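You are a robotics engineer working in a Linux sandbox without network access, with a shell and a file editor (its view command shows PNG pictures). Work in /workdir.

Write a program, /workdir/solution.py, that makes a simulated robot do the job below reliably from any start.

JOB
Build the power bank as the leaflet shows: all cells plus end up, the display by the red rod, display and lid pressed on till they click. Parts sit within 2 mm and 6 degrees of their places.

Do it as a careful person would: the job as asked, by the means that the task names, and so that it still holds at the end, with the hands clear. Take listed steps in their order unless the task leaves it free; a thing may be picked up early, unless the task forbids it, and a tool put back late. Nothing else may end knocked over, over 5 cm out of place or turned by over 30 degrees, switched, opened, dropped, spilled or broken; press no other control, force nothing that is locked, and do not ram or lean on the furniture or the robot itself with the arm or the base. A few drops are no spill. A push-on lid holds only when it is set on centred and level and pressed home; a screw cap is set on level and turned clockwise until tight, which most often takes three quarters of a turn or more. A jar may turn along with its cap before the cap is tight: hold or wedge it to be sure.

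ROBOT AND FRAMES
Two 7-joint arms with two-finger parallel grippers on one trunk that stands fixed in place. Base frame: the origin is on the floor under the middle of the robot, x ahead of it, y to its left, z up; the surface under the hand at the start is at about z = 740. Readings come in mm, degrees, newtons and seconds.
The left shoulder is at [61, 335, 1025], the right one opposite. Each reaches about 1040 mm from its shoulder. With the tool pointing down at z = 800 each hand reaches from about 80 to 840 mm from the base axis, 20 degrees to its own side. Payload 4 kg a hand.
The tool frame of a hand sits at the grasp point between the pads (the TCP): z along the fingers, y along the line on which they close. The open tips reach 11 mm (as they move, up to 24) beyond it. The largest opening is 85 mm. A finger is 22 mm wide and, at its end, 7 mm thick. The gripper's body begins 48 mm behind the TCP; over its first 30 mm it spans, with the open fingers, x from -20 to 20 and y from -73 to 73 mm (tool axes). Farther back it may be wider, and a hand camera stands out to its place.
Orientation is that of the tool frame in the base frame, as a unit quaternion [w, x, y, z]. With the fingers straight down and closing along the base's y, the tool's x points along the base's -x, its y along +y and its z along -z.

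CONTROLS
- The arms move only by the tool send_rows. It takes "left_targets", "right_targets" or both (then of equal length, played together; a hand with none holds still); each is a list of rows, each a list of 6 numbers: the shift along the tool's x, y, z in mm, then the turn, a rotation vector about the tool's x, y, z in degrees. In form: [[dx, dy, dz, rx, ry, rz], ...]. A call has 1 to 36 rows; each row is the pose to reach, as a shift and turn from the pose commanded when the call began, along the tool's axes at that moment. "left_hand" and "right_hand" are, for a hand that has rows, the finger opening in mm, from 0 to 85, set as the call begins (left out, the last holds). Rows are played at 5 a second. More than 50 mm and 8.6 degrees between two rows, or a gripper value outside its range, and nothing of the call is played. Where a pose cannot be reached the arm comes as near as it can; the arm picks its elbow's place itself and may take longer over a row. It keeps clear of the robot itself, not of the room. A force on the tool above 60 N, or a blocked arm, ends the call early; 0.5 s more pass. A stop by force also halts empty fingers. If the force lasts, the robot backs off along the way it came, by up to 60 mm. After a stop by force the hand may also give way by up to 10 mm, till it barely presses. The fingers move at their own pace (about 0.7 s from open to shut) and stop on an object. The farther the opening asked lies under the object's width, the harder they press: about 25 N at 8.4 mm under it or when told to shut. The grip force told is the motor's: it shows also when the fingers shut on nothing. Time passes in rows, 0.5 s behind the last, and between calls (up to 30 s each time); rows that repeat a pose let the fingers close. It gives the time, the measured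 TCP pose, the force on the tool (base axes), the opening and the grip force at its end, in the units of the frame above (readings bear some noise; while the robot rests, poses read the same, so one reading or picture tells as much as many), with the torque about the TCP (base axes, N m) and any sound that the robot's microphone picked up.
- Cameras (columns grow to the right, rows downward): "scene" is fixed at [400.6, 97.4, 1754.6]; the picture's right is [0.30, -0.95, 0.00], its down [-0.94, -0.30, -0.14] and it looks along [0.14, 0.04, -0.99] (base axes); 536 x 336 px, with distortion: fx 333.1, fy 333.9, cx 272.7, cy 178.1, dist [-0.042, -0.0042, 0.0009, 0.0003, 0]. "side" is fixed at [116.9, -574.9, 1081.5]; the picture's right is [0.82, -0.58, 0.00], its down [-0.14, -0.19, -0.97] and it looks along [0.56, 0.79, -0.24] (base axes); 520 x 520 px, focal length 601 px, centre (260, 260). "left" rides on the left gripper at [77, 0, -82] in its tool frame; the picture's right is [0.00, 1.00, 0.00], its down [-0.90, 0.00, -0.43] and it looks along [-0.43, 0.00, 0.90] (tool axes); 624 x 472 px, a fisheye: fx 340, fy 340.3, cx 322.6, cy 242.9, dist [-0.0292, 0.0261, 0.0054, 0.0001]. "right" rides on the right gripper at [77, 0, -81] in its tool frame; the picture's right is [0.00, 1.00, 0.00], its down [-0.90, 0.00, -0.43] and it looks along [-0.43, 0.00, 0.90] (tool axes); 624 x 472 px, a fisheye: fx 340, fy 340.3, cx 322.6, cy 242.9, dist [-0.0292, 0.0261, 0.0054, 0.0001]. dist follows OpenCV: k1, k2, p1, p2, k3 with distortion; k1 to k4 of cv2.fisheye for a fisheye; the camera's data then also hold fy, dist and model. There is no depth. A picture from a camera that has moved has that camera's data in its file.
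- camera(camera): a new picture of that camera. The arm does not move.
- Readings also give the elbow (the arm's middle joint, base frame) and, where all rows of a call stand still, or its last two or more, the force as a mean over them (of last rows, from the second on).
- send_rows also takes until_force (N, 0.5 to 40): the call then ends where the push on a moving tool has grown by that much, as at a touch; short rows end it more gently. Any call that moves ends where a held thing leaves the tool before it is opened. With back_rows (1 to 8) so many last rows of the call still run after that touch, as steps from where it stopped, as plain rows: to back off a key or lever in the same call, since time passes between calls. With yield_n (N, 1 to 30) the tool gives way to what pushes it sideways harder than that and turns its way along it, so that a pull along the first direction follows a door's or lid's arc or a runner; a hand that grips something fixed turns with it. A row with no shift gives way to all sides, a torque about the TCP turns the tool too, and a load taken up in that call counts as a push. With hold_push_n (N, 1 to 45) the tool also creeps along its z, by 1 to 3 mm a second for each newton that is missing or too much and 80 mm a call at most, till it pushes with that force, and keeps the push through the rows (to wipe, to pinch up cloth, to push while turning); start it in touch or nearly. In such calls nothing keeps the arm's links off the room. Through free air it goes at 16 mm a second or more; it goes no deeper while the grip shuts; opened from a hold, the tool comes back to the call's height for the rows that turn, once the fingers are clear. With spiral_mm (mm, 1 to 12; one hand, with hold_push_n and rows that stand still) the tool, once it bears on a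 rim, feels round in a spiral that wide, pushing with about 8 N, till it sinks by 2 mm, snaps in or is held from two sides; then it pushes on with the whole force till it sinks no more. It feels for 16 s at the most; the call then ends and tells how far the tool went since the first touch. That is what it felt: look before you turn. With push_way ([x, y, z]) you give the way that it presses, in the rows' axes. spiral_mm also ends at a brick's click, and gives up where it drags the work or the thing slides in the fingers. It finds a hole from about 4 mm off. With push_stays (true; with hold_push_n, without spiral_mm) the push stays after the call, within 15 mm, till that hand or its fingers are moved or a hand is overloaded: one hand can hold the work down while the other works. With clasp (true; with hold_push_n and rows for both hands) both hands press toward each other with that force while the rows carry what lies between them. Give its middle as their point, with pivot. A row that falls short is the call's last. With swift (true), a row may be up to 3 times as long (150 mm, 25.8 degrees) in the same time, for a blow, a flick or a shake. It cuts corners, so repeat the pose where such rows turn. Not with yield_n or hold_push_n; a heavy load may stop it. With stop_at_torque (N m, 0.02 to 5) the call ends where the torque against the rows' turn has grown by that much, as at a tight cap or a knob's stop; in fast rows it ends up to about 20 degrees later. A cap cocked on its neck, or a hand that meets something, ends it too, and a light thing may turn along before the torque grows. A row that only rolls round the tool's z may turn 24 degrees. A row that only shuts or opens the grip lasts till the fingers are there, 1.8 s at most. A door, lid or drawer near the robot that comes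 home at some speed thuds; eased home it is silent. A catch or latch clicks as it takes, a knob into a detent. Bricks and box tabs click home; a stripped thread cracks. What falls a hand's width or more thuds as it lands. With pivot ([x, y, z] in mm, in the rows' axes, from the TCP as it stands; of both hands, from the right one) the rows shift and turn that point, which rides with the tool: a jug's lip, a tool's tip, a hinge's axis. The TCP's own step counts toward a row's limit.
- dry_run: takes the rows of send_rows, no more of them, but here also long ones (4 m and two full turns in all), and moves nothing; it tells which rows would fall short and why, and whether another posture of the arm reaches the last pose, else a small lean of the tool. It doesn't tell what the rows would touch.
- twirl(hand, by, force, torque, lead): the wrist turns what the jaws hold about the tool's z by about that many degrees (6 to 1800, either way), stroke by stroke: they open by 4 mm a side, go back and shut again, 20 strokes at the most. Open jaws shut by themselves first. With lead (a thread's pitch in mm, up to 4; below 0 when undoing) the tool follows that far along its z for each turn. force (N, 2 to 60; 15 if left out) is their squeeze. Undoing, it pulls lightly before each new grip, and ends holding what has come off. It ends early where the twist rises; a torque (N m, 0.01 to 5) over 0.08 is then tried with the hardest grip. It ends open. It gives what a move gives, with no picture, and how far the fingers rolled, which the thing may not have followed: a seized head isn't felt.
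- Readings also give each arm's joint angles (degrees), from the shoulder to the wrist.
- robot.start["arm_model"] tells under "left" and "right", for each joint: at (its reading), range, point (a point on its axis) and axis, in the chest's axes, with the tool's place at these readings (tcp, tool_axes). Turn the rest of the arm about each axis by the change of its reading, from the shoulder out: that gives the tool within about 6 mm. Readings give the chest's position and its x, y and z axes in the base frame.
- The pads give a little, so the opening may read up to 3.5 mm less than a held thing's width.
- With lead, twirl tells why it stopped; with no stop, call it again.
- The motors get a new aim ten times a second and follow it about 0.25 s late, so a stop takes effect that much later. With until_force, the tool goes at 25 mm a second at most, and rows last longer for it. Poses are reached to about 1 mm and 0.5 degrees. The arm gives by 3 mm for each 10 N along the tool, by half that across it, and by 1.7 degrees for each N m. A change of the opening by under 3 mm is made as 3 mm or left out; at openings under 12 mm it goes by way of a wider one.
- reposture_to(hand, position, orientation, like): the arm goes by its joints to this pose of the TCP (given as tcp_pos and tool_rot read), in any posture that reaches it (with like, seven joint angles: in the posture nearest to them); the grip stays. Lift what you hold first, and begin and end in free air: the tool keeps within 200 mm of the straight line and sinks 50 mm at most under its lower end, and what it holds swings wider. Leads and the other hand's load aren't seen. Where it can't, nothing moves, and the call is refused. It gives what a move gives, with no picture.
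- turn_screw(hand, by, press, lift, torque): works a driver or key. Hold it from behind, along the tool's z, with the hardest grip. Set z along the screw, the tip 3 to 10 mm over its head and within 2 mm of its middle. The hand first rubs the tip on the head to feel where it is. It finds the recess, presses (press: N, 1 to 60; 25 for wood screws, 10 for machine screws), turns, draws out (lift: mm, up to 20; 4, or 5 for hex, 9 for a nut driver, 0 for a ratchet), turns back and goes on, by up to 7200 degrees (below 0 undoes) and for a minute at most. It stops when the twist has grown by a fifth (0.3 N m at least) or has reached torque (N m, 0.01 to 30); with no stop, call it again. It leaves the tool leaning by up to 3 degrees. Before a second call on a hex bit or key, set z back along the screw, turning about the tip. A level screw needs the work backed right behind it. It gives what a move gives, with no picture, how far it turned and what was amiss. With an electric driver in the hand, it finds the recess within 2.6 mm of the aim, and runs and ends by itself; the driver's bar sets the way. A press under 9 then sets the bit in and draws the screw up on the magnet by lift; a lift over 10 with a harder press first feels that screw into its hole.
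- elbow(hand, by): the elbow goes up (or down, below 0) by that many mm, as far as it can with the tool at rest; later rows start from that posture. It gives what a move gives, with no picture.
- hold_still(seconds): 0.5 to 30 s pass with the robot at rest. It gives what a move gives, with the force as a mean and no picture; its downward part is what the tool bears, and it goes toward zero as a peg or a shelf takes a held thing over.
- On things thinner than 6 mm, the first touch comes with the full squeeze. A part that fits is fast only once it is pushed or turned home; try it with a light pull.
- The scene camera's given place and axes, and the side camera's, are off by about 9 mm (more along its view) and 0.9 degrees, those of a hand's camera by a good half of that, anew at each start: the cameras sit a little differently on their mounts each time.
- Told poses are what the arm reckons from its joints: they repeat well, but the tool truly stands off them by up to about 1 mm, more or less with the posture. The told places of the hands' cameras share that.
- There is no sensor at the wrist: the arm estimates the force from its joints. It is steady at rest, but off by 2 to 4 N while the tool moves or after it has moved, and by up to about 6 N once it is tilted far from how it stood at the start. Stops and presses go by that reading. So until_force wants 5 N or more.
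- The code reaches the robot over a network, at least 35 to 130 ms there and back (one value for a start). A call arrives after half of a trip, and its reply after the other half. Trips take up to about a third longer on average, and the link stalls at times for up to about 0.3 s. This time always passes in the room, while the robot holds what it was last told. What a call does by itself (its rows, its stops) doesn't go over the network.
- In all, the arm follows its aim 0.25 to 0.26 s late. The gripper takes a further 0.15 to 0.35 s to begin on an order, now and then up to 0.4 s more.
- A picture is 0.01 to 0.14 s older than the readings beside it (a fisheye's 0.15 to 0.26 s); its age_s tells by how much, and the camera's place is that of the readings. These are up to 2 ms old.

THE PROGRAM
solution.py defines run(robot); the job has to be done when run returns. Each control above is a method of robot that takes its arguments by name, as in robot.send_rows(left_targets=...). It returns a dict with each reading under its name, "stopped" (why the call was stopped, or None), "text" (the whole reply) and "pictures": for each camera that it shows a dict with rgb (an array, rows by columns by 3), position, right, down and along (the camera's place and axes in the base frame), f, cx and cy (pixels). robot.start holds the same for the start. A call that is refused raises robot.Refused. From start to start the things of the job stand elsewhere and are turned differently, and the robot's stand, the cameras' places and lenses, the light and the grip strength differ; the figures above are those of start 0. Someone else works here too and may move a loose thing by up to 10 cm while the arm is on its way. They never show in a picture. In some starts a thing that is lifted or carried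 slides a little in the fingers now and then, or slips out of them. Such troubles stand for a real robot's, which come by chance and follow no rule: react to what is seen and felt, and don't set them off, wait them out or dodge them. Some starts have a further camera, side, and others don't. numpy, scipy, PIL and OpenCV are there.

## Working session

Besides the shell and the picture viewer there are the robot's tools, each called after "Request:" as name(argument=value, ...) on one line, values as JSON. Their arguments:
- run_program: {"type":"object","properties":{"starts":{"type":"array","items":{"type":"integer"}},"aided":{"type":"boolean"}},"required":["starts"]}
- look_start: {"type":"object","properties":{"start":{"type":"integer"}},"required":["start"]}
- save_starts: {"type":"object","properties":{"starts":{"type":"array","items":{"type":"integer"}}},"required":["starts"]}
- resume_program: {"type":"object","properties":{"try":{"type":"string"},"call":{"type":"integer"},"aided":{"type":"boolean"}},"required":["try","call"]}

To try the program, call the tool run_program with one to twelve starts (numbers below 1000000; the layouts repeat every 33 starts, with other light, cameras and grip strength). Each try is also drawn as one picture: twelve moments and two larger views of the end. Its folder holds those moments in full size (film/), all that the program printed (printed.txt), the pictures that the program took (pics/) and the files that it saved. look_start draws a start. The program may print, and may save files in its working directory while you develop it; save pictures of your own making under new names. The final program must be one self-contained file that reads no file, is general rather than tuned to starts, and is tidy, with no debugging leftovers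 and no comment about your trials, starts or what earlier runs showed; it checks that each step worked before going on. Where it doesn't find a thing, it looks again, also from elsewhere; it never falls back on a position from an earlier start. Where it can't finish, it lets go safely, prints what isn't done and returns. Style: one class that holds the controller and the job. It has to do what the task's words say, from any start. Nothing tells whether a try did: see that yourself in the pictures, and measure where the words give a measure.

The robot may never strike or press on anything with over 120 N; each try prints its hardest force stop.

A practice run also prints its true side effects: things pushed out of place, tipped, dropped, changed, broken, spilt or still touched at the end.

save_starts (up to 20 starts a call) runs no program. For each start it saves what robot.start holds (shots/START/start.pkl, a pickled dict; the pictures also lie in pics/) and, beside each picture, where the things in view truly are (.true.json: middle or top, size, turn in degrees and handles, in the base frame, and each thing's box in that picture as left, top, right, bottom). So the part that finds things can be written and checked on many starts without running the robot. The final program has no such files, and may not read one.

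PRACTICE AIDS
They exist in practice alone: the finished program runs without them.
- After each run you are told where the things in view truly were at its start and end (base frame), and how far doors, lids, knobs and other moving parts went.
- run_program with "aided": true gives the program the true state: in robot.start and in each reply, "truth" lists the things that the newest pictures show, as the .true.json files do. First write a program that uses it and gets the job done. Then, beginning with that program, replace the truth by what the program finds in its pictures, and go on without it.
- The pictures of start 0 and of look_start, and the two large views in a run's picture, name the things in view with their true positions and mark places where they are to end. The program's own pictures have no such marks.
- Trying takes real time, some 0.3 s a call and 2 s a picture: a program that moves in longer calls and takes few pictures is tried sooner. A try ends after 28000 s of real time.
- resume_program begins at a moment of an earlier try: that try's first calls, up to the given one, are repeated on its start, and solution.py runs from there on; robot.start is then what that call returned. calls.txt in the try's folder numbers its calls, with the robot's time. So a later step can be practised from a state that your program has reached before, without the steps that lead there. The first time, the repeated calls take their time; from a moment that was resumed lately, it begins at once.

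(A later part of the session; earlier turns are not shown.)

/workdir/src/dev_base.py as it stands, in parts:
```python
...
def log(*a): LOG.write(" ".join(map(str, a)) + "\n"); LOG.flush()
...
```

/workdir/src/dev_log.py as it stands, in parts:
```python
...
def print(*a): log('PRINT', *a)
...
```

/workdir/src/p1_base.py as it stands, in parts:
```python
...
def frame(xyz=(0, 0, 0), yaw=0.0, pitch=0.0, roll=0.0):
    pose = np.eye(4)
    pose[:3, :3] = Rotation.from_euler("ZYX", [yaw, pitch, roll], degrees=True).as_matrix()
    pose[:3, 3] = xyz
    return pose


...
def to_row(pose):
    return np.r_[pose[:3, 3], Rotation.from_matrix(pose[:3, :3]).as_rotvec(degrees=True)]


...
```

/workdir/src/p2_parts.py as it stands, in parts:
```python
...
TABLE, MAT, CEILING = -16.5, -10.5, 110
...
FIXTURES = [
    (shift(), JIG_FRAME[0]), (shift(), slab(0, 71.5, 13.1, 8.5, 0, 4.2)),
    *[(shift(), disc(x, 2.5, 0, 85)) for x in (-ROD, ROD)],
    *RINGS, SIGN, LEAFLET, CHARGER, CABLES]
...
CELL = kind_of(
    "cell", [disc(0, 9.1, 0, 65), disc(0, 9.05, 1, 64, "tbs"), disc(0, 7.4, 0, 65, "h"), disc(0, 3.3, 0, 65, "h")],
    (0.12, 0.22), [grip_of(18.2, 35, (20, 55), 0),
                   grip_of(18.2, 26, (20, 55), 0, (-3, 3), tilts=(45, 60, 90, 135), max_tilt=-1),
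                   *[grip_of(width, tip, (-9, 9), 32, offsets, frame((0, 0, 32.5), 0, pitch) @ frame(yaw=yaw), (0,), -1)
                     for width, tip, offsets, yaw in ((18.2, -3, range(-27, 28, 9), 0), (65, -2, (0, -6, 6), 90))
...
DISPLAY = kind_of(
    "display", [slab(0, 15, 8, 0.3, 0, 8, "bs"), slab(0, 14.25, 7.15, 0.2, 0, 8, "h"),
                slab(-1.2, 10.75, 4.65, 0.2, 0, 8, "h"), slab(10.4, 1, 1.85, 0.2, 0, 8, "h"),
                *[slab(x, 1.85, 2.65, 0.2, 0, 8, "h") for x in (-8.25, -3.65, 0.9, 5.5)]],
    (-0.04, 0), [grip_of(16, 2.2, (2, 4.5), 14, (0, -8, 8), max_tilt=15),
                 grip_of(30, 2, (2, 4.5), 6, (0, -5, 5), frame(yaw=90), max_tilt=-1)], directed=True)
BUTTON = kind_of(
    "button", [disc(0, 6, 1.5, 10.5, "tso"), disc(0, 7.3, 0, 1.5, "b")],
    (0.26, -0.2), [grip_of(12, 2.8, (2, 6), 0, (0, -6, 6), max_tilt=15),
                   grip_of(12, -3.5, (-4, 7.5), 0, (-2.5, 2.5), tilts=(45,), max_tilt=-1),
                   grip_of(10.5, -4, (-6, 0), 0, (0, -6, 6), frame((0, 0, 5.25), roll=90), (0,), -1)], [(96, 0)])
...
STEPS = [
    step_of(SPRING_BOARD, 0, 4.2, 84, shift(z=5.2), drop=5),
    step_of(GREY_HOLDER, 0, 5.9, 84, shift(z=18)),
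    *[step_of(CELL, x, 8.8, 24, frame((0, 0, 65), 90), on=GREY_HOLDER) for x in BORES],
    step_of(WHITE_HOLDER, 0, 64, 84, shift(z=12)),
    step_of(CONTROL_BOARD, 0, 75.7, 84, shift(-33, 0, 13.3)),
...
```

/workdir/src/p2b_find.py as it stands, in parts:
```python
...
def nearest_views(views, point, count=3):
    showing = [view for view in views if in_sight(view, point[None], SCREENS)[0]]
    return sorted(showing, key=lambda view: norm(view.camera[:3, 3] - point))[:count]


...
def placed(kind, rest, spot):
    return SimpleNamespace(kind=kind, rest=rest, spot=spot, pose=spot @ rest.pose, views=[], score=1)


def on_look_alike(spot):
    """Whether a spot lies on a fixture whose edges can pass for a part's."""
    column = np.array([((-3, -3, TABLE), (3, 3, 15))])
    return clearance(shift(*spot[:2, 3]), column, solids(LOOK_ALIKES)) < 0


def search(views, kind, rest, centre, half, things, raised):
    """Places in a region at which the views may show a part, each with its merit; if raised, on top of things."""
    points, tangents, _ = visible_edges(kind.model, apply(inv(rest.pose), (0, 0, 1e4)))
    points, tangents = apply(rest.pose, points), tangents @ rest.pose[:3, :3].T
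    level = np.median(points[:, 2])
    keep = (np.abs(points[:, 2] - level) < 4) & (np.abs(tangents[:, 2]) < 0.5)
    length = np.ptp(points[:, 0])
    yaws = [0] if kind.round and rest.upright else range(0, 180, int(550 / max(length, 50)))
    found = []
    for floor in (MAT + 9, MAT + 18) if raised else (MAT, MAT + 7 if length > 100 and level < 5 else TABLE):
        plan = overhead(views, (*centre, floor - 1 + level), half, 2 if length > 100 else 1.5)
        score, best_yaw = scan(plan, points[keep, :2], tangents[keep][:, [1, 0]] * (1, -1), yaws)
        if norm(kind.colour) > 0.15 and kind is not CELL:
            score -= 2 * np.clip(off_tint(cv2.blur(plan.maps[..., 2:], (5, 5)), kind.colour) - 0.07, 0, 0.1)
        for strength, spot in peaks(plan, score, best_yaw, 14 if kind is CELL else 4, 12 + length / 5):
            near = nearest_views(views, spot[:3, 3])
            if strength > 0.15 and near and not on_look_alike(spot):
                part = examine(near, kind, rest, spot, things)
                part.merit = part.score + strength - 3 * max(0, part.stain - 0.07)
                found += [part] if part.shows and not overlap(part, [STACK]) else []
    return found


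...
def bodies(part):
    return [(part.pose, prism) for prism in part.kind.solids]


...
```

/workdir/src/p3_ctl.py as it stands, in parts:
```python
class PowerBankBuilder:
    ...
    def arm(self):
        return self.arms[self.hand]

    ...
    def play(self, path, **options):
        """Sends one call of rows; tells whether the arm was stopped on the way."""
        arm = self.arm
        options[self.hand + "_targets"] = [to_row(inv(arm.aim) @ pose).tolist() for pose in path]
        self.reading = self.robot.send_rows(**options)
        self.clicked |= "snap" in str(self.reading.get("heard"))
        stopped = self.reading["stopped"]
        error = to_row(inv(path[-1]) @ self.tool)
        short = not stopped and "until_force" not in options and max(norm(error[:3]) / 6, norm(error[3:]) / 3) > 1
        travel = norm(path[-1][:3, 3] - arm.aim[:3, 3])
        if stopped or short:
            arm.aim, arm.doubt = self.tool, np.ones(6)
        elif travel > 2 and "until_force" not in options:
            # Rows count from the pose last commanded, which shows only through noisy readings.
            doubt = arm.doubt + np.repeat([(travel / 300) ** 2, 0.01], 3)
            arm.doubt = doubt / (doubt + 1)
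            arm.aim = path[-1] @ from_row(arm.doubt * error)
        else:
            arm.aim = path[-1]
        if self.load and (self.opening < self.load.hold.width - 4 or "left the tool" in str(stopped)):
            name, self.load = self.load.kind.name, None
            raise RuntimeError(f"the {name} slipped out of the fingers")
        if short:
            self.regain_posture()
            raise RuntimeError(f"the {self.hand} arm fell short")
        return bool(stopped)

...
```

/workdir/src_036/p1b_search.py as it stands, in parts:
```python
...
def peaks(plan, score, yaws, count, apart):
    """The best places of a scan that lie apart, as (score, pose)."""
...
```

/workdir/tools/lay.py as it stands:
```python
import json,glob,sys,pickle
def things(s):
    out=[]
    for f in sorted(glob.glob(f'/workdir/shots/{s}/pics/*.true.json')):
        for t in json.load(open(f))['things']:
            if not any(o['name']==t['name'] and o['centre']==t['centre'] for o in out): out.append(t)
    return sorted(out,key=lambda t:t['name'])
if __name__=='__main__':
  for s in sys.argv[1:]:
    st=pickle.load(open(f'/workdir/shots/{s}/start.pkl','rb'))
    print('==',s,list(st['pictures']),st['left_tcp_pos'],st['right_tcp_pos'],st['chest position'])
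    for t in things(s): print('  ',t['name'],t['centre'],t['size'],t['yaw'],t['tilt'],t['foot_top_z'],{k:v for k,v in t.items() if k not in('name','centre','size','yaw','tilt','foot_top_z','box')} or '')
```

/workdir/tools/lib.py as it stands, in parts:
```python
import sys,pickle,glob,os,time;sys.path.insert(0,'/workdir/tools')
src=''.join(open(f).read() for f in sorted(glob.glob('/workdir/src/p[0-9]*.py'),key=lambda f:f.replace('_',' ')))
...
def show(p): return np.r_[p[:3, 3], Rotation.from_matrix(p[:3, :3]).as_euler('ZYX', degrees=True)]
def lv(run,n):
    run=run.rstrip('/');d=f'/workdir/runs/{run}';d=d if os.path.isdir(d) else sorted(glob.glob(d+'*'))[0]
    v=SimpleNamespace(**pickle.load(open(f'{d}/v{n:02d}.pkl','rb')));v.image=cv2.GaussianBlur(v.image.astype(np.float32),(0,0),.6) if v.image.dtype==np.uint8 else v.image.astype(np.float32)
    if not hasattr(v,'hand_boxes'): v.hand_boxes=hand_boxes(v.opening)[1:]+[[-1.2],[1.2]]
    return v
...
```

```bash
cd /workdir; cat > /tmp/e3.py <<'EOF'
import sys; sys.path.insert(0,'/workdir/tools'); from ed import *
rep('''        for strength, spot in peaks(plan, score, best_yaw, 14 if kind is CELL else 4, 12 + length / 5):
            near = nearest_views(views, spot[:3, 3])
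            if strength > 0.15 and near and not on_look_alike(spot):
''','''        best = [peak for peak in peaks(plan, score, best_yaw, 25, 12 + length / 5) if not on_look_alike(peak[1])]
        for strength, spot in best[:5 if length > 100 else 14]:
            near = nearest_views(views, spot[:3, 3])
            if strength > 0.15 and near:
''')
rep('''        short = not stopped and "until_force" not in options and max(norm(error[:3]) / 6, norm(error[3:]) / 3) > 1
        travel = norm(path[-1][:3, 3] - arm.aim[:3, 3])
''','''        travel = norm(path[-1][:3, 3] - arm.aim[:3, 3])
        free = not stopped and "until_force" not in options and norm(to_row(inv(arm.aim) @ path[-1])) > 2
        short = free and max(norm(error[:3]) / 6, norm(error[3:]) / 3) > 1
''')
rep('''        elif travel > 2 and "until_force" not in options:
''','''        elif free and travel > 2:
''')
EOF
python3 /tmp/e3.py; cd tools; export OMP_NUM_THREADS=1 OPENBLAS_NUM_THREADS=1; cat stock.py; cat > t_x.py <<'EOF'
from lib import *
V=[lv('041_start447',i) for i in range(145,153)]
things=[b for p in STEPS[:10] for b in bodies(p)]+FIXTURES+bodies(placed(BUTTON,BUTTON.rests[0],frame((40.5,47.5,MAT))))
for r in (False,True):
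  t=time.time()
  for q in search(V,DISPLAY,DISPLAY.rests[0],(0,20),(440,260),things,r): print(r,show(q.pose),q.score,q.stain,q.merit)
  print(time.time()-t)
EOF
python3 t_x.py
```

```text
from pl import *
import pl
def survey_views(run):
    d=glob.glob(f'/workdir/runs/{run}*')[0];L=open(d+'/log.txt').read().split('STOCK')[0]
    n=[int(l.split()[1]) for l in L.splitlines() if l.startswith('  view')]
    return [lv(run,i) for i in n[-13:-9]+n[-4:]]
def truth_parts(s,origin):
    B=world(s%33);J=B.arms['left'].origin
    for p in B.loose: p.pose=inv(origin)@J@p.pose;p.spot=inv(origin)@J@p.spot
    return B.loose
if __name__=='__main__':
  for run in sys.argv[1:]:
    s=int(run.split('start')[1]);V=survey_views(run);T=truth_parts(s,V[0].origin)
    B=world(s%33);B.loose=[];t=time.time();B.take_stock(V,*ON_MAT[1:]);out=[]
    for p in T:
        q=min([q for q in B.loose if q.kind is p.kind],key=lambda q:norm(q.spot[:2,3]-p.spot[:2,3]),default=None)
        e=q and norm(q.spot[:2,3]-p.spot[:2,3]);a=q and wrap(heading(q.spot)-heading(p.spot))
        bad=not q or e>2.5 or (not p.kind.round and (abs(a)>3 if p.kind.directed else min(abs(a),180-abs(a))>3)) or q.rest.upright!=p.rest.upright
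        if bad or q.score<.44 or q.merit<.9:
            out.append(f"{'BAD ' if bad else ''}{p.kind.name}"+(f" e{e:.0f} a{a:.0f} got sc{q.score:.2f} m{q.merit:.2f} up{q.rest.upright}" if q else ''))
    print(run,f'{time.time()-t:.0f}s',' | '.join(out),flush=True)
False [ 59.25  63.31 -10.63  52.2   -0.03   0.01] 0.5422867058393919 0.009181891298145655 0.7911981760141813
False [ 58.25  62.   -10.71  51.23  -0.01   0.03] 0.5334800079153958 0.008291744685777204 0.7025049969242994
9.14351773262024
True [ 59.07  63.19 -10.61  52.13  -0.03   0.03] 0.5412835542891733 0.006536394292753471 0.7026302431557886
11.079025030136108
```

```bash
cd /workdir/runs; grep -v "view" 041_start432/log.txt | grep -A420 "TESTSLIP control" | grep -v "    fit control board sc 0.[0-4]" | awk '/^PLAN 10/{exit} {print}' | cut -c1-215 | head -150
```

```text
TESTSLIP control board call 759 [118.  54.] z19 [(array([200.,  53.,   4.]), 0.0, 0)]
PRINT Setback: the control board was let fall
  mv l call 760 t 1362 [118.3   53.75  57.62 179.87] e [0.37 0.03 0.28]    F [0.5, -1.8, -1.4] o 29.3  load None
      T control board [200.    53.09   4.02] 0.0 0
  mv r call 776 t 1388 [121.76  91.71 202.21 119.57] e [-0.96 -2.24  0.21]    F [-2.1, 0.9, -1.3] o 85.1  load None
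    fit sleeve sc 0.73 n 1909 pose [-150.04  127.56  -11.23   15.52   -0.01    0.05] d [ 0.29 -0.15 -0.73  0.05 -0.01  0.03]
    fit sleeve sc 0.74 n 1910 pose [-150.07  127.55  -11.4    15.52   -0.01    0.07] d [ 0.26 -0.15 -0.26 -0.01 -0.19  0.03]
    fit button sc 0.67 n 141 pose [322.45 179.39 -10.47   0.    -0.01   0.02] d [ 0.4  -0.24  0.03  0.02 -0.01  0.  ]
    fit button sc 0.66 n 140 pose [322.48 179.41 -10.54  -0.    -0.05   0.13] d [ 0.43 -0.22  0.02  0.03 -0.01  0.  ]
    fit lid sc 0.74 n 1567 pose [-320.23  -77.27  -10.74 -140.23    0.     -0.06] d [ 0.16  0.11 -0.24 -0.06  0.    0.04]
    fit lid sc 0.57 n 1566 pose [-320.16  -77.21  -10.87   39.77    0.09   -0.04] d [-0.07 -0.11 -0.37 -0.04  0.09  0.04]
    fit lid sc 0.73 n 1564 pose [-320.23  -77.29  -10.85 -140.23   -0.06    0.21] d [ 0.17  0.15 -0.55  2.35  0.2   0.04]
    fit display sc 0.65 n 710 pose [245.4  162.94 -10.56   0.12   0.02  -0.01] d [-0.01 -0.24 -0.06 -0.01  0.02  0.12]
    fit display sc 0.61 n 710 pose [ 245.39  162.94  -10.43 -179.9    -0.     -0.  ] d [ 0.02  0.24  0.07 -0.   -0.    0.09]
    fit display sc 0.65 n 710 pose [245.4  162.95 -10.59   0.14   0.06  -0.03] d [-0.02 -0.23 -0.01 -0.01  0.02  0.14]
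STOCK 9s
    sleeve True [-150.07  127.55  -11.4    15.52   -0.01    0.07] sc 0.74 st 0.01 m 0.00
    button True [322.45 179.39 -10.47   0.    -0.01   0.02] sc 0.67 st 0.01 m 0.00
    lid True [-320.23  -77.27  -10.74 -140.23    0.     -0.06] sc 0.74 st 0.01 m 0.00
    display True [245.4  162.94 -10.56   0.12   0.02  -0.01] sc 0.65 st 0.00 m 0.00
    control board True [199.52  52.56  -3.67  -0.14   0.01   0.14] sc 0.81 st 0.02 m 1.46
PLAN 9 control board call 787 ('control board', 'left', (0, 0, 0, 0), 0, 'cost 0.5', 'direct') 0s
  mv r call 788 t 1413 [ 549.3  -239.71  242.61   90.37] e [ 1.1   1.05 -0.  ]    F [-0.7, -0.1, -0.9] o 85.1  load None
    fit control board sc 0.56 n 401 pose [200.83  52.99 -10.33  -0.34  -0.03  -0.03] d [ 1.31  0.44  0.17 -0.03 -0.03 -0.2 ]
    fit control board sc 0.83 n 401 pose [198.91  52.96  -3.42  -0.19  -0.05  -0.08] d [-0.61  0.4   0.08 -0.08 -0.05 -0.05]
    fit control board sc 0.62 n 401 pose [198.86  52.92  -3.46 179.82   0.04  -0.01] d [ 0.66 -0.36  0.04 -0.01  0.04 -0.04]
    fit control board sc 0.83 n 401 pose [198.96  52.96  -3.55  -0.19  -0.08   0.06] d [-0.56  0.4   0.12 -0.09 -0.09 -0.05]
  REVIEW control board True [198.91  52.96  -3.42  -0.19  -0.05  -0.08] sc 0.83 st 0.00
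  mv l call 793 t 1425 [166.    52.37  43.42 179.87] e [-0.13 -0.73  0.69] 9   F [0.5, -1.7, 0.2] o 21.7  load None
    fit control board sc 0.80 n 401 pose [199.24  52.89  -3.2   -0.24   0.09  -0.07] d [ 0.34 -0.07  0.22  0.02  0.15 -0.05]
  mv l call 796 t 1428 [166.    52.37  24.32 179.87] e [-0.13 -0.73  0.5 ] 9   F [0.1, -2.7, -0.1] o 21.7  load None
  mv l call 797 t 1429 [166.    52.27  24.02 179.87] e [-0.13 -0.83  0.8 ]    F [0.5, -2.3, -0.6] o 7.2  load None
  mv l call 798 t 1430 [166.1   52.37  24.42 179.87] e [-0.23 -0.73  0.4 ]    F [0.5, -2.2, -0.6] o 7.2  load None
      T control board [201.    52.09   5.02] 0.0 0
  HAND control board [-0.3  -0.06 -0.16 -0.02  0.13  0.09] 
      T control board [  3.    54.99 102.02] 0.0 0
  HAND control board [-0.43  0.01  0.26  0.02 -0.08 -0.04] 
    fit jig sc 0.72 n 263 pose [ 0.36 -0.23 -0.08 -0.06 -0.    0.  ] d [ 0.36 -0.23 -0.08  0.   -0.   -0.06]
  mv l call 807 t 1445 [-31.37   0.17 111.32 179.87] e [-0.35  0.29 -9.45] 6 STOP  F [-0.5, -2.5, 1.1] o 6.8  load [ 0.68 -0.04 83.55 -0.09  0.05 -0.16]
      T control board [ 3.03 -0.01 92.02] 0.0 0
  HAND control board [-0.07 -0.01  0.06  0.02  0.07 -0.02] 
  mv l call 810 t 1448 [-31.37   0.57 111.32 179.87] e [ -0.33   0.68 -12.05] 8 STOP  F [-0.3, -2.7, 0.3] o 6.8  load [ 0.61  0.43 83.61 -0.11  0.12  0.02]
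  HAND control board [-0.03  0.    0.07  0.01  0.12 -0.03] 
  mv l call 814 t 1453 [-31.67  -1.13 111.72 179.87] e [ -0.08  -0.11 -11.59] 8 STOP  F [0.1, -1.8, 0.8] o 6.8  load [ 0.44 -1.19 84.26 -0.14 -0.09  0.19]
  HAND control board [-0.11  0.    0.09  0.02  0.01 -0.  ] 
  mv l call 818 t 1457 [-31.27   0.77 111.42 179.87] e [ -0.38  -0.01 -11.38] 8 STOP  F [0.4, -0.6, 1.6] o 6.8  load [ 0.65  0.64 83.96 -0.15  0.08  0.05]
  HAND control board [-0.01  0.   -0.01  0.01  0.09  0.  ] 
  mv l call 822 t 1461 [ -32.67   -0.23  111.52 -179.81] e [ -0.02  -0.12 -11.53] 8 STOP  F [-0.2, -1.0, 2.6] o 6.8  load [-0.76 -0.26 84.06  0.18  0.17 -0.1 ]
  HAND control board [-0.01  0.    0.02  0.01  0.08 -0.  ] 
  mv l call 826 t 1466 [-31.17  -0.33 111.62 179.71] e [  0.43  -0.22 -11.69] 8 STOP  F [0.3, -2.6, 0.5] o 6.8  load [ 0.85 -0.51 84.31 -0.31  0.    0.15]
  HAND control board [-0.03 -0.02 -0.09  0.01  0.19 -0.02] 
  mv l call 829 t 1469 [-30.77  -0.53 137.92 179.71] e [-0.4  -0.2  -0.25] 15   F [-0.9, 0.2, -2.5] o 6.8  load [  1.25  -0.69 110.56  -0.32   0.11   0.24]
  LOWER control board (np.float64(1.0),) False
      T control board [  3.06 -55.01 101.02] 0.0 1
  HAND control board [-0.11  0.    0.03  0.03 -0.08  0.01] 
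    fit jig sc 0.72 n 271 pose [ 0.28  0.05 -0.05 -0.08 -0.01 -0.01] d [ 0.28  0.05 -0.05 -0.01 -0.01 -0.08]
  mv l call 834 t 1477 [-31.27   0.47 111.52 179.87] e [ -0.48   0.24 -10.06] 6 STOP  F [0.2, -0.3, 1.1] o 6.8  load [ 0.64  0.17 84.2  -0.16  0.03 -0.22]
  HAND control board [ 0.05 -0.01  0.    0.03  0.07  0.01] 
  mv l call 837 t 1480 [-31.37   0.57 111.32 179.87] e [ -0.5    0.3  -12.41] 8 STOP  F [1.0, -1.0, 1.5] o 6.8  load [ 0.52  0.41 83.91 -0.15  0.27  0.13]
  HAND control board [ 0.06 -0.03 -0.09  0.01 -0.09 -0.  ] 
  mv l call 841 t 1484 [-32.17  -0.73 111.72 179.87] e [  0.31  -0.14 -11.67] 8 STOP  F [0.0, -1.0, 1.4] o 6.8  load [-0.07 -0.76 84.4  -0.15 -0.14  0.47]
      T control board [ 3.03 -2.01 92.02] 0.0 1
  HAND control board [-0.05  0.01  0.04  0.03  0.01 -0.03] 
  mv l call 845 t 1489 [-31.37   0.87 111.62 179.87] e [ -0.45  -0.33 -11.61] 8 STOP  F [0.0, -1.6, 2.1] o 6.8  load [ 0.6   0.46 84.25 -0.18  0.03 -0.31]
  HAND control board [ 0.06 -0.02 -0.13 -0.01 -0.01  0.02] 
  mv l call 849 t 1493 [ -32.77    0.37  111.42 -179.65] e [ -0.1    0.04 -11.28] 8 STOP  F [-0.2, -1.7, 0.5] o 6.8  load [-0.81  0.37 83.82  0.33  0.19  0.  ]
  HAND control board [-0.03 -0.01  0.    0.   -0.07 -0.01] 
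  mv l call 853 t 1498 [-30.57  -0.03 111.52 179.87] e [ -0.23  -0.36 -11.34] 8 STOP  F [-0.1, -2.5, 1.1] o 6.8  load [ 1.36 -0.31 83.93 -0.17  0.12  0.01]
  HAND control board [ 0.01  0.01  0.    0.01  0.07 -0.01] 
  mv l call 856 t 1501 [-30.67  -0.13 137.92 179.87] e [ 0.1 -0.1 -0.1] 15   F [-0.6, -2.0, -2.0] o 6.8  load [  1.5   -0.33 110.6   -0.18  -0.3    0.19]
  LOWER control board (np.float64(-1.0),) False
  HAND control board [-0.15  0.01  0.13  0.01  0.01 -0.  ] 
    fit jig sc 0.69 n 267 pose [ 0.22 -0.06 -0.07 -0.    0.   -0.  ] d [ 0.22 -0.06 -0.07 -0.    0.   -0.  ]
  mv l call 861 t 1509 [-31.17   0.97 111.52 179.87] e [ -0.58   0.8  -10.04] 6 STOP  F [0.0, -2.5, 0.6] o 6.8  load [ 0.77  0.63 84.24 -0.18 -0.13 -0.13]
  HAND control board [ 0.03  0.01 -0.02  0.03  0.06  0.  ] 
  mv l call 864 t 1512 [-31.27   0.87 111.32 179.87] e [ -0.57   0.68 -12.36] 8 STOP  F [-0.1, -1.9, 0.5] o 6.8  load [ 0.63  0.69 83.94 -0.18  0.09  0.22]
  HAND control board [ 0.06 -0.02 -0.13 -0.   -0.01  0.01] 
  mv l call 868 t 1516 [ -31.57   -0.63  111.32 -179.81] e [ -0.32   0.07 -11.23] 8 STOP  F [1.3, -2.0, 0.8] o 6.8  load [ 0.4  -0.8  83.81  0.15  0.09 -0.11]
  HAND control board [-0.06  0.02  0.04  0.03  0.02 -0.02] 
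  mv l call 872 t 1521 [ -31.77    1.37  111.42 -179.81] e [ -0.07   0.28 -11.38] 8 STOP  F [0.8, -2.5, -0.1] o 6.8  load [ 0.13  1.21 83.95  0.13  0.11 -0.08]
  HAND control board [-0.05  0.02  0.04  0.01  0.1   0.03] 
  mv l call 876 t 1526 [ -32.47    0.07  111.72 -179.81] e [ -0.39  -0.13 -11.77] 8 STOP  F [1.0, -1.2, 0.5] o 6.8  load [-0.42  0.05 84.51  0.16 -0.2   0.17]
  HAND control board [ 0.02  0.01 -0.05  0.02 -0.03 -0.01] 
  mv l call 880 t 1530 [-30.67   0.67 111.52 179.87] e [ -0.19   0.47 -11.51] 8 STOP  F [1.4, -1.0, 0.0] o 6.8  load [ 1.2   0.2  84.04 -0.18  0.18 -0.37]
  HAND control board [ 0.07 -0.02 -0.08 -0.   -0.01  0.02] 
  mv l call 883 t 1533 [-31.07  -0.33 137.92 179.87] e [ 0.4  -1.   -0.08] 15   F [0.8, -1.1, -2.3] o 6.8  load [  0.95  -0.74 110.45  -0.16   0.    -0.22]
  LOWER control board (np.float64(1.0),) False
PRINT Setback: the control board does not go into its seat
  mv l call 884 t 1539 [-113.65  -35.07   81.92   32.54] e [-0.27  0.68  1.05]    F [0.7, -1.7, -0.6] o 6.8  load [-140.68  -52.03   54.32 -147.48    0.23   -0.02]
      T control board [-181.95  -28.11   27.02] 135.0 1
  HAND control board [-0.08  0.02  0.14  0.01  0.05  0.  ] 
  mv l call 888 t 1544 [-157.44  -53.3    46.92  -45.19] e [ 0.46  0.31 -0.13]    F [1.7, -3.1, -1.5] o 6.8  load [-179.73  -30.35   19.66  134.78   -0.05   -0.28]
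  mv l call 889 t 1546 [-157.44  -52.4    26.32  -45.19] e [-0.17 -0.32  0.48] 9   F [1.1, -1.1, 1.9] o 6.8  load [-179.73  -29.45   -0.94  134.78   -0.05   -0.28]
  mv l call 890 t 1548 [-157.94  -52.5    16.52  -45.04] e [-0.47  0.1  -0.72] 6 STOP  F [1.2, -1.4, 2.6] o 6.8  load [-180.24  -29.59  -10.77  134.93   -0.01   -0.39]
  mv l call 891 t 1549 [-157.94  -52.5    16.52  -45.19] e [ 0.  0. -0.]    F [1.2, -1.6, 1.8] o 17.3  load None
PLAN 9 control board call 893 ('control board', 'left', (0, 0, 0, 0), 0, 'cost 0.0', 'direct') 0s
      T control board [-181.95  -27.11   -2.98] 135.0 0
    fit control board sc 0.83 n 401 pose [-182.42  -27.33  -10.41  134.8    -0.11    0.01] d [ 3.6  -0.17  0.09  0.01 -0.11 -0.2 ]
    fit control board sc 0.51 n 401 pose [-180.7   -29.05  -10.55  -45.18   -0.03   -0.01] d [-1.17  0.18 -0.05 -0.01 -0.03 -0.18]
  REVIEW control board True [-182.42  -27.33  -10.41  134.8    -0.11    0.01] sc 0.83 st 0.01
  mv l call 898 t 1562 [-159.14  -51.     37.02  -45.2 ] e [0.14 0.16 0.09] 9   F [0.7, -2.4, 1.2] o 21.7  load None
    fit control board sc 0.84 n 401 pose [-182.28  -27.6   -10.06  134.81   -0.29    0.03] d [-0.29  0.08  0.35  0.02 -0.18  0.01]
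  mv l call 901 t 1565 [-158.84  -51.7    17.72  -45.2 ] e [0.85 0.44 0.08] 9   F [0.3, -1.3, 1.0] o 21.7  load None
  mv l call 902 t 1567 [-158.84  -51.4    17.82  -45.2 ] e [ 0.64  0.23 -0.02]    F [0.5, -1.3, 0.9] o 6.8  load None
  mv l call 903 t 1568 [-158.84  -51.5    17.82  -45.2 ] e [ 0.71  0.3  -0.02]    F [0.4, -1.3, 0.9] o 6.8  load None
    fit control board sc 0.74 n 97 pose [-182.21  -28.14   -9.9   134.73   -0.71    0.45] d [-0.76 -0.06  0.46 -0.02 -0.53  0.  ]
  HAND control board [-0.76 -0.06  0.46 -0.02 -0.53  0.  ] 
      T control board [  1.06 -55.01 100.02] 0.0 1
    fit control board sc 0.77 n 97 pose [  0.05 -55.45  92.83  -0.15   0.07  -0.18] d [ 0.04 -0.01  0.2   0.   -0.23 -0.03]
    fit control board sc 0.63 n 101 pose [  0.16 -55.47  90.26  -0.16   1.8   -0.2 ] d [ 0.15 -0.03  0.13 -0.01  1.51 -0.04]
    fit control board sc 0.51 n 105 pose [  0.72 -55.45  88.6   -0.18   1.75  -0.12] d [ 0.7  -0.    0.98  0.07  1.45 -0.06]
  HAND control board [ 0.04 -0.01  0.2   0.   -0.23 -0.03] 
    fit jig sc 0.77 n 265 pose [ 0.26 -0.17 -0.13 -0.07 -0.02 -0.01] d [ 0.26 -0.17 -0.13 -0.01 -0.02 -0.07]
  mv l call 912 t 1585 [-32.07   0.57 104.92 179.87] e [-0.28  0.64 -2.8 ] 6 STOP  F [-1.0, -1.3, 2.3] o 6.8  load [ 0.69  0.34 77.02 -0.16 -0.27 -0.17]
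  LOWER control board (np.float64(-1.0),) True
  mv l call 913 t 1587 [-31.97   0.57 104.92 179.87] e [-0.1  0.  -0. ]    F [-0.8, -1.6, 1.1] o 17.3  load None
  mv l call 915 t 1589 [-32.37  -0.13 154.82 179.87] e [ 0.4  -0.25  0.26]    F [0.1, -0.5, -1.5] o 17.3  load None
  mv l call 916 t 1591 [-31.87   0.07 154.72 179.87] e [-0.24  0.04  0.26]    F [0.1, -0.3, -1.3] o 85.1  load None
      T control board [ 1.03 -0.01 83.02] 0.0 0
    fit jig sc 0.88 n 345 pose [ 0.08 -0.21 -0.05 -0.02 -0.    0.01] d [ 0.08 -0.21 -0.05  0.01 -0.   -0.02]
    fit control board sc 0.83 n 401 pose [ 0.7   0.26 76.21 -0.1  -0.   -0.01] d [ 0.63  0.48  0.56 -0.01  0.   -0.09]
    fit control board sc 0.82 n 401 pose [ 0.41  0.27 76.93 -0.1   0.17  0.01] d [ 0.33  0.48 -1.72  0.    0.18 -0.08]
    fit control board sc 0.57 n 401 pose [-0.07  0.25 79.37 -0.15 -0.02  0.02] d [-0.14  0.46 -2.28  0.01 -0.01 -0.13]
  SEATED control board True
```

```bash
cd /workdir/runs; python3 - <<'EOF'
import re,glob,collections,numpy as np
np.set_printoptions(precision=2,suppress=True,linewidth=200)
def nums(s): return [float(x) for x in re.findall(r'-?\d+\.?\d*',s)]
S=collections.defaultdict(list);F=collections.Counter();N=collections.Counter()
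for d in sorted(g for p in ('039','040','041') for g in glob.glob(p+'_start*')):
    L=open(d+'/log.txt').read().splitlines();H=[];nst=0;plan=None
    for l in L:
        if l.startswith('PLAN'): H=[];plan=l;nst=0
        if l.startswith('  HAND'): H.append(nums(l.split('[')[1]))
        if l.startswith('  mv') and re.search(r'\] [68] ',l): nst+=1;last=l
        if l.startswith('  LOWER') and len(H)>1:
            k=l[8:].split(' (')[0];yaw=nums(last.split('[')[1])[3];ly=nums(last.split('load [')[1])[3] if 'load [' in last else 0
            key=k,('fwd' if abs((yaw-ly+180)%360-180)<90 else 'back') if k in('control board','display','lid') else ''
            S[key].append(H[0]+H[1]+[nst,'True' in l]);H=[]
for k,v in sorted(S.items()):
    v=np.array(v);print(k,len(v),'grip',v[:,[0,2,4]].mean(0),v[:,[0,2,4]].std(0),'check',np.median(v[:,[6,8,10]],0),v[:,[6,8,10]].std(0),'tries',np.bincount(v[:,12].astype(int)),'fail',(v[:,13]==0).sum())
EOF
```

```text
('button', '') 25 grip [-0.12 -0.06 -0.01] [0.3  0.1  0.01] check [ 0.   -0.17  0.  ] [0.05 0.64 0.07] tries [ 0 25] fail 0
('cell', '') 178 grip [0.09 0.02 0.09] [0.19 0.1  0.12] check [ 0.13 -0.52 -0.03] [0.3  0.92 0.43] tries [  0 178] fail 0
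('control board', 'back') 25 grip [-0.11  0.27 -0.2 ] [0.22 0.2  0.2 ] check [ 0.04  0.03 -0.11] [0.19 0.23 0.23] tries [ 0 22  0  0  0  0  1  0  0  0  0  0  1  0  0  0  0  0  1] fail 3
('control board', 'fwd') 4 grip [-0.03  0.39 -0.12] [0.28 0.18 0.13] check [-0.04 -0.03  0.04] [0.08 0.1  0.13] tries [0 4] fail 0
('display', 'back') 18 grip [ 0.16  0.01 -0.  ] [0.27 0.1  0.04] check [ 0.04 -0.01 -0.15] [0.07 1.33 0.25] tries [ 0 18] fail 0
('display', 'fwd') 7 grip [ 0.12 -0.07  0.05] [0.26 0.14 0.04] check [-0.02 -0.04  0.14] [0.03 0.09 0.34] tries [0 7] fail 0
('grey holder', '') 30 grip [-0.07  0.4   0.01] [0.25 0.2  0.13] check [ 0.   -0.02  0.01] [0.05 0.05 0.06] tries [ 0 30] fail 0
('lid', 'back') 21 grip [ 0.05  0.07 -0.31] [0.35 0.24 0.2 ] check [ 0.07 -0.16 -0.1 ] [0.05 0.09 0.07] tries [ 0 21] fail 0
('lid', 'fwd') 3 grip [-0.1   0.03  0.15] [0.28 0.13 0.17] check [-0.03 -0.19  0.1 ] [0.07 0.08 0.  ] tries [0 3] fail 0
('sleeve', '') 29 grip [ 0.12  0.07 -0.11] [0.54 0.39 0.38] check [-0.06  0.    0.03] [0.71 0.36 0.42] tries [ 0 14 10  0  3  0  1  0  1] fail 9
('spring board', '') 31 grip [-0.    0.42 -0.2 ] [0.3  0.23 0.2 ] check [0.02 0.06 0.02] [0.05 0.15 0.15] tries [ 0 31] fail 0
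('white holder', '') 36 grip [ 0.05  0.04 -0.03] [0.26 0.2  0.14] check [0.   0.01 0.  ] [0.04 0.58 0.07] tries [ 0 27  0  0  0  0  3  0  0  0  0  0  3  0  0  0  0  0  3] fail 9
```

```bash
cd /workdir/runs; grep -c "LOWER white.*False" 039*/log.txt 040*/log.txt 041*/log.txt | grep -v ":0"; grep -c "LOWER sleeve.*False" 039*/log.txt 040*/log.txt 041*/log.txt | grep -v ":0"; grep -B22 -m1 "LOWER white.*False" 039_start366/log.txt | grep -v "    fit white\|view" | cut -c1-200;  grep -h -A0 -B3 "LOWER sleeve" 040*/log.txt 041*/log.txt | grep "mv.*\] [68] " | sed 's/.*\] \([68]\) \(STOP\)\?.*load/\1 \2/' | tr '\n' ' ' | cut -c1-2500
```

```text
041_start438/log.txt:9
039_start364/log.txt:1
039_start372/log.txt:1
040_start400/log.txt:1
040_start425/log.txt:4
040_start427/log.txt:1
040_start428/log.txt:1
6  [ 0.73 -0.34 -0.25  0.06  0.06  0.09] 8  [ 0.49 -0.05 -0.67 -0.05 -0.23 -0.07] 8  [ 0.5  -0.32 -1.21  0.01  0.05 -0.37] 6  [ 0.37 -0.03 -0.83  0.16 -0.14 -0.03] 6  [-0.02  0.5  -0.49 -0.11  0.02  0.09] 6  [ 0.11 -0.01 -0.49 -0.13 -0.   -0.2 ] 6  [ 0.16  1.17 -0.34 -0.04 -0.14  0.02] 6  [ 0.86  0.06 -0.02 -0.12 -0.43 -0.06] 8  [ 1.15 -0.42 -1.05 -0.11 -0.54  0.08] 6  [-0.41  0.35 -0.73  0.43  0.14  0.03] 6 STOP [ 0.43  0.22 -0.5  -0.19 -0.15 -0.1 ] 6  [ 0.13  0.18 -0.6   0.07 -0.1  -0.08] 6  [ 0.46  0.4  -1.11  0.15 -0.07 -0.05] 
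```

```bash
cd /workdir/runs; grep -v "    fit\|view" 041_start438/log.txt | grep -A32 "TESTSLIP white" | cut -c1-200; for s in 040_start425 040_start428; do grep -v "view\|    fit sleeve" $s/log.txt | awk '/^PLAN 12/{p=1} /^PLAN 13/{p=0} p' | cut -c1-200 | head -48; done
```

```text
TESTSLIP white holder call 624 [-64.  35.] z103 [(array([-124.,   65.,   -5.]), -2.0, 180)]
PRINT Setback: the white holder was let fall
  mv l call 625 t 1169 [ -64.6    35.95  130.99 -179.61] e [-0.27  0.39  0.01]    F [0.9, 2.6, -0.1] o 46.8  load None
  mv l call 627 t 1171 [ -65.     36.24  180.69 -179.61] e [-0.1   0.65  0.31]    F [0.7, 2.8, -0.4] o 46.4  load None
      T white holder [-124.     65.44   -4.51] -2.0 180
  mv r call 641 t 1195 [136.31  71.3  194.42 120.81] e [ 0.13 -1.32  0.16]    F [0.8, -0.1, 1.8] o 85.2  load None
STOCK 9s
    control board True [350.19  39.5  -12.04  74.29   2.27   7.77] sc 0.76 st 0.00 m 0.00
    sleeve True [-259.86  111.22  -11.86  117.73   -0.23    0.12] sc 0.64 st 0.01 m 0.00
    lid True [-263.71  -93.52  -10.83   16.02   -0.06    0.12] sc 0.67 st 0.02 m 0.00
    button True [ 61.04  61.25 -10.91  -0.     0.    -0.03] sc 0.58 st 0.02 m 0.00
    display True [244.46 163.36  -9.98  -0.08   0.14  -0.28] sc 0.67 st 0.02 m 0.00
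    white holder True [-123.64   65.55  -10.38  177.99    0.1     0.44] sc 0.55 st 0.03 m 1.01
PLAN 8 white holder call 652 ('white holder', 'left', (0, 0, 0, 0), 0, 'cost 0.5', 'direct') 0s
  REVIEW white holder True [-123.41   65.66  -10.31  177.89    0.09    0.46] sc 0.65 st 0.03
  mv l call 658 t 1234 [-122.31   65.55   36.29   -2.32] e [ 1.15  0.28 -0.1 ] 9   F [2.3, 1.0, 2.7] o 37.6  load None
  mv l call 661 t 1236 [-122.71   65.85   16.19   -2.32] e [ 0.74 -0.    0.16] 9   F [1.3, 0.0, 1.6] o 37.6  load None
  mv l call 662 t 1238 [-122.31   65.95   17.19   -2.32] e [ 1.14 -0.11 -0.84]    F [1.2, 0.5, 3.2] o 24.0  load None
  mv l call 663 t 1239 [-122.31   66.05   17.19   -2.32] e [ 1.13 -0.21 -0.84]    F [1.5, 0.5, 3.5] o 24.0  load None
  HAND white holder [-0.41 -0.06  0.11 -0.03  0.07 -0.32] 
      T white holder [  0.03  54.87 100.49] 180.0 179
  HAND white holder [-0.04 -0.06  0.01 -0.11 -0.02  0.02] 
  mv l call 672 t 1259 [  -0.68    0.56  101.89 -179.72] e [ -0.04   0.8  -12.06] 6 STOP  F [2.4, 2.1, 2.8] o 24.0  load [ 0.04  0.49 74.51 -0.02 -0.03 -0.05]
      T white holder [-0.78 -0.14 80.49] 180.0 179
  HAND white holder [ 0.02  0.    0.02 -0.06  0.04 -0.02] 
  mv l call 675 t 1262 [  -0.38    0.56  102.09 -179.64] e [ -0.39   0.85 -14.78] 8 STOP  F [2.3, 1.6, 2.0] o 24.0  load [ 0.36  0.57 74.73  0.04  0.02  0.05]
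  HAND white holder [-0.02 -0.03  0.13 -0.02 -0.01 -0.04] 
  mv l call 679 t 1267 [  -0.48   -0.94  101.99 -179.72] e [ -0.26   0.23 -13.81] 8 STOP  F [3.1, 1.1, 1.2] o 24.0  load [ 0.24 -0.81 74.76 -0.07  0.01  0.36]
  HAND white holder [-0.01  0.02 -0.09 -0.03  0.    0.03] 
  mv l call 682 t 1270 [   0.12    0.17  104.39 -179.64] e [-0.83 -0.49  0.8 ]    F [0.1, 2.3, -1.4] o 24.0  load [ 0.83  0.01 77.07  0.04  0.01 -0.32]
  mv l call 683 t 1272 [   0.02    0.47  101.99 -179.64] e [ -0.75  -0.13 -13.72] 8 STOP  F [-0.7, 2.6, 0.1] o 24.0  load [ 0.73  0.46 74.67  0.04  0.01  0.  ]
  HAND white holder [ 0.01 -0.02  0.03 -0.01  0.05  0.  ] 
  mv l call 687 t 1277 [  -1.58    0.46  101.89 -179.8 ] e [ -0.19   0.76 -13.65] 8 STOP  F [-0.1, 1.8, 0.1] o 24.0  load [-0.82  0.32 74.6  -0.12 -0.03 -0.25]
PLAN 12 sleeve call 463 ('sleeve', 'left', (0, 0, -15, 0), 0, 'cost 1.0', 'direct') 0s
  REVIEW sleeve True [-276.42  172.82  -12.79  118.7     0.     -2.78] sc 0.89 st 0.01
  mv l call 468 t 821 [-277.17  165.5   112.04  119.35] e [0.   0.13 0.37] 9   F [-0.1, 0.2, -1.2] o 43.6  load None
  mv l call 471 t 824 [-276.87  165.01   76.14  119.34] e [-0.42  0.18 -0.3 ] 9   F [-0.1, -0.3, -1.5] o 43.6  load None
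  mv l call 472 t 826 [-277.57  164.7    76.44  119.4 ] e [-0.26 -0.57 -0.61]    F [0.1, 1.7, -1.7] o 28.8  load None
  mv l call 473 t 827 [-277.47  164.7    76.44  119.4 ] e [-0.31 -0.48 -0.62]    F [0.3, 1.1, -1.7] o 28.8  load None
  HAND sleeve [-0.29 -0.01  0.32 -0.06 -0.06 -0.09] 
  HAND sleeve [ 0.62  0.03  1.43 -0.01  0.04 -0.03] 
    fit jig sc 0.93 n 28 pose [-0.05 -0.27  0.02  0.04  0.01  0.  ] d [-0.05 -0.27  0.02  0.    0.01  0.04]
  mv l call 481 t 839 [  6.57  -0.47 180.74 179.95] e [-0.24 -0.1  -0.18] 9   F [-0.8, -0.3, -0.9] o 28.8  load [ 0.48 -0.59 93.12 -0.14 -0.16 -0.16]
  mv l call 482 t 841 [   5.87    0.33  162.44 -179.94] e [ 20.19   0.79 -73.59] 6 STOP  F [-1.5, -0.7, 0.5] o 28.8  load [-0.24  0.47 74.82 -0.08 -0.15  0.01]
  HAND sleeve [-0.02  0.04 -0.16  0.02  0.    0.  ] 
  mv l call 485 t 844 [   6.27    0.03  161.34 -179.9 ] e [ 20.14   0.47 -74.89] 8 STOP  F [-1.5, 0.8, -1.6] o 28.8  load [ 0.14  0.7  73.56 -0.12 -0.15  0.36]
  HAND sleeve [-0.12  0.04 -0.05  0.03  0.1  -0.  ] 
  mv l call 488 t 847 [   6.27   -0.17  199.04 -179.45] e [ 0.27 -0.19 -1.02] 15   F [-1.3, -0.5, -3.5] o 28.8  load [ -0.6   -0.04 111.26   0.41   0.35   0.05]
  LOWER sleeve (np.float64(1.0), 0, 0) False
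  mv l call 489 t 849 [   6.61  -55.27  197.54 -179.7 ] e [ 0.12 -0.17 -1.54]    F [1.1, 1.0, -1.7] o 28.8  load [ -0.13 -56.02 109.75   0.32   0.27  -0.54]
  HAND sleeve [ 0.39  0.03  0.29  0.03 -0.26 -0.02] 
    fit jig sc 0.93 n 113 pose [ 0.14 -0.23 -0.01  0.07 -0.    0.  ] d [ 0.14 -0.23 -0.01  0.   -0.    0.07]
  mv l call 493 t 853 [   6.67   -0.27  180.54 -179.55] e [-0.16  0.04 -0.1 ] 9   F [-0.1, 0.0, -1.7] o 28.8  load [ 0.3  -0.24 93.04  0.32  0.02 -0.01]
  mv l call 494 t 859 [   6.37    0.13  110.94 -179.53] e [  6.65   0.44 -24.05] 6 STOP  F [-0.2, -0.9, 0.3] o 28.8  load [-0.    0.41 23.44  0.3   0.02  0.15]
  HAND sleeve [-0.07  0.04 -0.13  0.05  0.03 -0.01] 
  mv l call 497 t 863 [   6.87   -0.07  110.74 -179.49] e [  6.75   0.16 -26.26] 8 STOP  F [-0.8, 0.0, -0.5] o 28.8  load [ 0.06  0.62 23.14  0.25  0.29  0.44]
  HAND sleeve [-0.07  0.03 -0.06  0.03  0.05 -0.  ] 
  mv l call 500 t 868 [   5.56    0.63  197.94 -179.67] e [1.18 0.71 0.6 ] 15   F [-1.4, 1.1, -2.7] o 28.8  load [ -1.05   0.35 110.26   0.26   0.16  -0.19]
  LOWER sleeve (np.float64(-1.0), 0, 0) False
  HAND sleeve [ 0.12  0.03  0.1   0.01 -0.06 -0.01] 
    fit jig sc 0.91 n 119 pose [-0.49 -0.13  0.01  0.03  0.    0.  ] d [-0.49 -0.13  0.01  0.    0.    0.03]
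  mv l call 505 t 874 [  7.17  -0.27 179.94 179.98] e [-0.27 -0.1   0.61] 9   F [-0.5, 0.3, -2.0] o 28.8  load [ 0.67 -0.79 92.36 -0.05  0.1  -0.38]
  mv l call 506 t 876 [   6.67    0.03  162.34 -180.  ] e [ 20.33   0.06 -73.48] 6 STOP  F [-0.8, 1.1, -0.3] o 28.8  load [ 0.66 -0.25 74.73 -0.07 -0.22 -0.22]
  HAND sleeve [-0.12  0.04 -0.18  0.05  0.04 -0.  ] 
  mv l call 509 t 879 [   6.57    0.23  162.34 -180.  ] e [ 21.04   0.16 -75.68] 8 STOP  F [-1.0, 0.7, -0.4] o 28.8  load [ 0.44 -0.   74.54 -0.07 -0.18 -0.17]
  HAND sleeve [-0.09  0.03 -0.03  0.02  0.07  0.01] 
  mv l call 512 t 883 [   6.17    0.13  197.84 -180.  ] e [ 0.34 -0.1   0.26] 15   F [-1.1, 0.4, -2.6] o 28.8  load [ -0.05  -0.07 110.01  -0.07  -0.11  -0.15]
  LOWER sleeve (np.float64(-1.0), 1.2, 0) False
  HAND sleeve [ 0.2   0.03  0.24  0.01 -0.11  0.  ] 
    fit jig sc 0.94 n 116 pose [-0.31 -0.03  0.    0.01  0.   -0.  ] d [-0.31 -0.03  0.   -0.    0.    0.01]
  mv l call 517 t 889 [   4.97   -0.67  180.34 -179.81] e [-0.18 -0.61  0.19] 9   F [-0.9, 0.3, -3.1] o 28.8  load [-1.79 -0.58 92.8   0.07  0.26  0.04]
  mv l call 518 t 891 [   4.67    0.13  162.34 -179.97] e [ 20.13  -0.05 -73.56] 6 STOP  F [-0.3, -0.3, -2.9] o 28.8  load [-1.23  0.33 74.74 -0.1  -0.3   0.1 ]
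  HAND sleeve [ 0.22  0.04 -0.19  0.06 -0.24 -0.05] 
  mv l call 521 t 894 [   3.66    0.43  158.94 -179.84] e [ 21.25   0.13 -72.15] 8 STOP  F [0.5, 0.3, -3.4] o 28.8  load [-2.01  0.18 71.15  0.06 -0.54 -0.14]
  HAND sleeve [ 1.75  0.02  0.02  0.05 -1.47 -0.07] 
  mv l call 524 t 898 [   4.57   -0.17  201.14 -179.79] e [-0.66 -0.61 -1.01] 15   F [-0.3, 0.9, -4.3] o 28.8  load [  0.27   0.23 113.4   -0.07  -1.76   0.31]
  LOWER sleeve (np.float64(-1.0), -1.2, 0) False
  mv l call 525 t 900 [   8.72   54.53  196.64 -179.79] e [-1.4  -0.57 -1.34]    F [-1.3, -0.4, -2.2] o 28.8  load [  1.17  54.92 109.12  -0.07   0.37   0.31]
  HAND sleeve [ 0.5   0.04  0.46  0.04 -0.35 -0.01] 
    fit jig sc 0.75 n 25 pose [-0.27  0.06  0.01 -0.05 -0.   -0.  ] d [-0.27  0.06  0.01 -0.   -0.   -0.05]
  mv l call 529 t 904 [   7.16    1.63  180.04 -179.84] e [-0.4   0.26 -0.09] 9   F [-0.7, -0.1, -0.6] o 28.8  load [ 0.11  1.57 92.97 -0.04  0.02  0.02]
PLAN 12 sleeve call 472 ('sleeve', 'left', (0, 0, 0, 0), 0, 'cost 0.0', 'direct') 0s
  REVIEW sleeve True [-318.57  105.73  -12.79   94.16    1.43    0.47] sc 0.88 st 0.04
  mv l call 477 t 864 [-318.06  107.85  111.55   94.03] e [-0.09 -0.04  0.11] 9   F [-0.5, -0.4, 2.7] o 43.3  load None
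  mv l call 480 t 867 [-317.76  108.05   73.55   94.03] e [0.1  0.27 0.43] 9   F [-0.2, -0.1, 2.4] o 43.3  load None
  mv l call 481 t 869 [-317.76  107.95   73.85   94.03] e [-0.01  0.26  0.13]    F [-0.7, -0.3, 2.7] o 28.9  load None
  mv l call 482 t 870 [-317.76  107.85   73.85   93.91] e [-0.11  0.26  0.13]    F [-0.6, -0.1, 2.3] o 28.9  load None
  HAND sleeve [-0.17 -0.75  0.41 -0.45  0.4  -0.16] 
  mv l call 486 t 878 [ -0.44  54.92 195.95 179.96] e [ 0.11 -0.14 -1.49]    F [0.3, 0.4, -0.9] o 28.9  load [  0.01  54.91 109.68  -0.2   -0.09   0.04]
  HAND sleeve [-1.56  0.52  0.67  0.37  1.01  0.02] 
    fit jig sc 0.93 n 192 pose [-0.44 -0.38  0.09 -0.06  0.   -0.  ] d [-0.44 -0.38  0.09 -0.    0.   -0.06]
  mv l call 490 t 882 [  -1.03   -0.08  178.15 -179.96] e [0.32 0.19 0.54] 9   F [-1.0, -0.4, 0.6] o 28.9  load [-0.31 -0.17 92.54 -0.11 -0.29  0.01]
  mv l call 491 t 885 [ -0.33   0.32 160.05 179.96] e [ -2.26   0.68 -75.82] 6 STOP  F [0.2, -0.2, 1.4] o 28.9  load [ 0.15  0.23 74.44 -0.19 -0.13  0.01]
  HAND sleeve [-0.05  0.29 -0.06  0.1   0.05 -0.01] 
  mv l call 494 t 888 [ -0.23   0.42 159.55 179.96] e [ -2.49   0.79 -77.76] 8 STOP  F [-1.1, -0.2, -0.8] o 28.9  load [ 0.43  0.61 73.89 -0.21 -0.24  0.11]
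  HAND sleeve [-0.25 -0.27 -0.01 -0.23  0.24  0.02] 
  mv l call 497 t 891 [ -0.32  -0.48 196.05 179.96] e [ 0.09 -0.9  -0.35] 15   F [-0.1, 0.9, -0.2] o 28.9  load [  0.09  -0.55 110.38  -0.19  -0.    -0.11]
  LOWER sleeve (np.float64(1.0), 0, 0) False
  HAND sleeve [-0.08  0.09  0.19  0.08  0.06 -0.03] 
    fit jig sc 0.88 n 90 pose [ 0.11 -0.23 -0.02  0.13 -0.    0.  ] d [ 0.11 -0.23 -0.02  0.   -0.    0.13]
  mv l call 502 t 898 [  -0.32   -0.48  178.35 -179.39] e [ 0.03 -0.17  0.11] 9   F [-1.0, 0.4, 0.5] o 28.9  load [-0.11 -0.35 92.87  0.43  0.14  0.03]
  mv l call 503 t 905 [  -0.63    0.22   84.75 -179.39] e [ 0.3   0.53 -0.8 ] 6   F [-0.6, -0.8, 2.3] o 28.9  load [-0.41  0.35 -0.73  0.43  0.14  0.03]
  LOWER sleeve (np.float64(-1.0), 0, 0) True
  mv l call 504 t 906 [  -0.53    0.12   83.65 -179.39] e [0.23 0.43 0.3 ]    F [-1.5, -0.4, 2.5] o 39.1  load None
  mv l call 506 t 909 [  -1.22   -0.38  134.95 -179.39] e [ 0.77 -0.12 -0.42]    F [-0.4, -1.2, 0.3] o 39.1  load None
  mv l call 507 t 910 [  -1.22   -0.38  134.75 -179.39] e [ 0.61 -0.1  -0.13]    F [-0.4, -1.2, 0.2] o 85.1  load None
    fit jig sc 0.65 n 298 pose [-0.21 -0.27 -0.11  0.05 -0.    0.  ] d [-0.21 -0.27 -0.11  0.   -0.    0.05]
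  SEATED sleeve True
```

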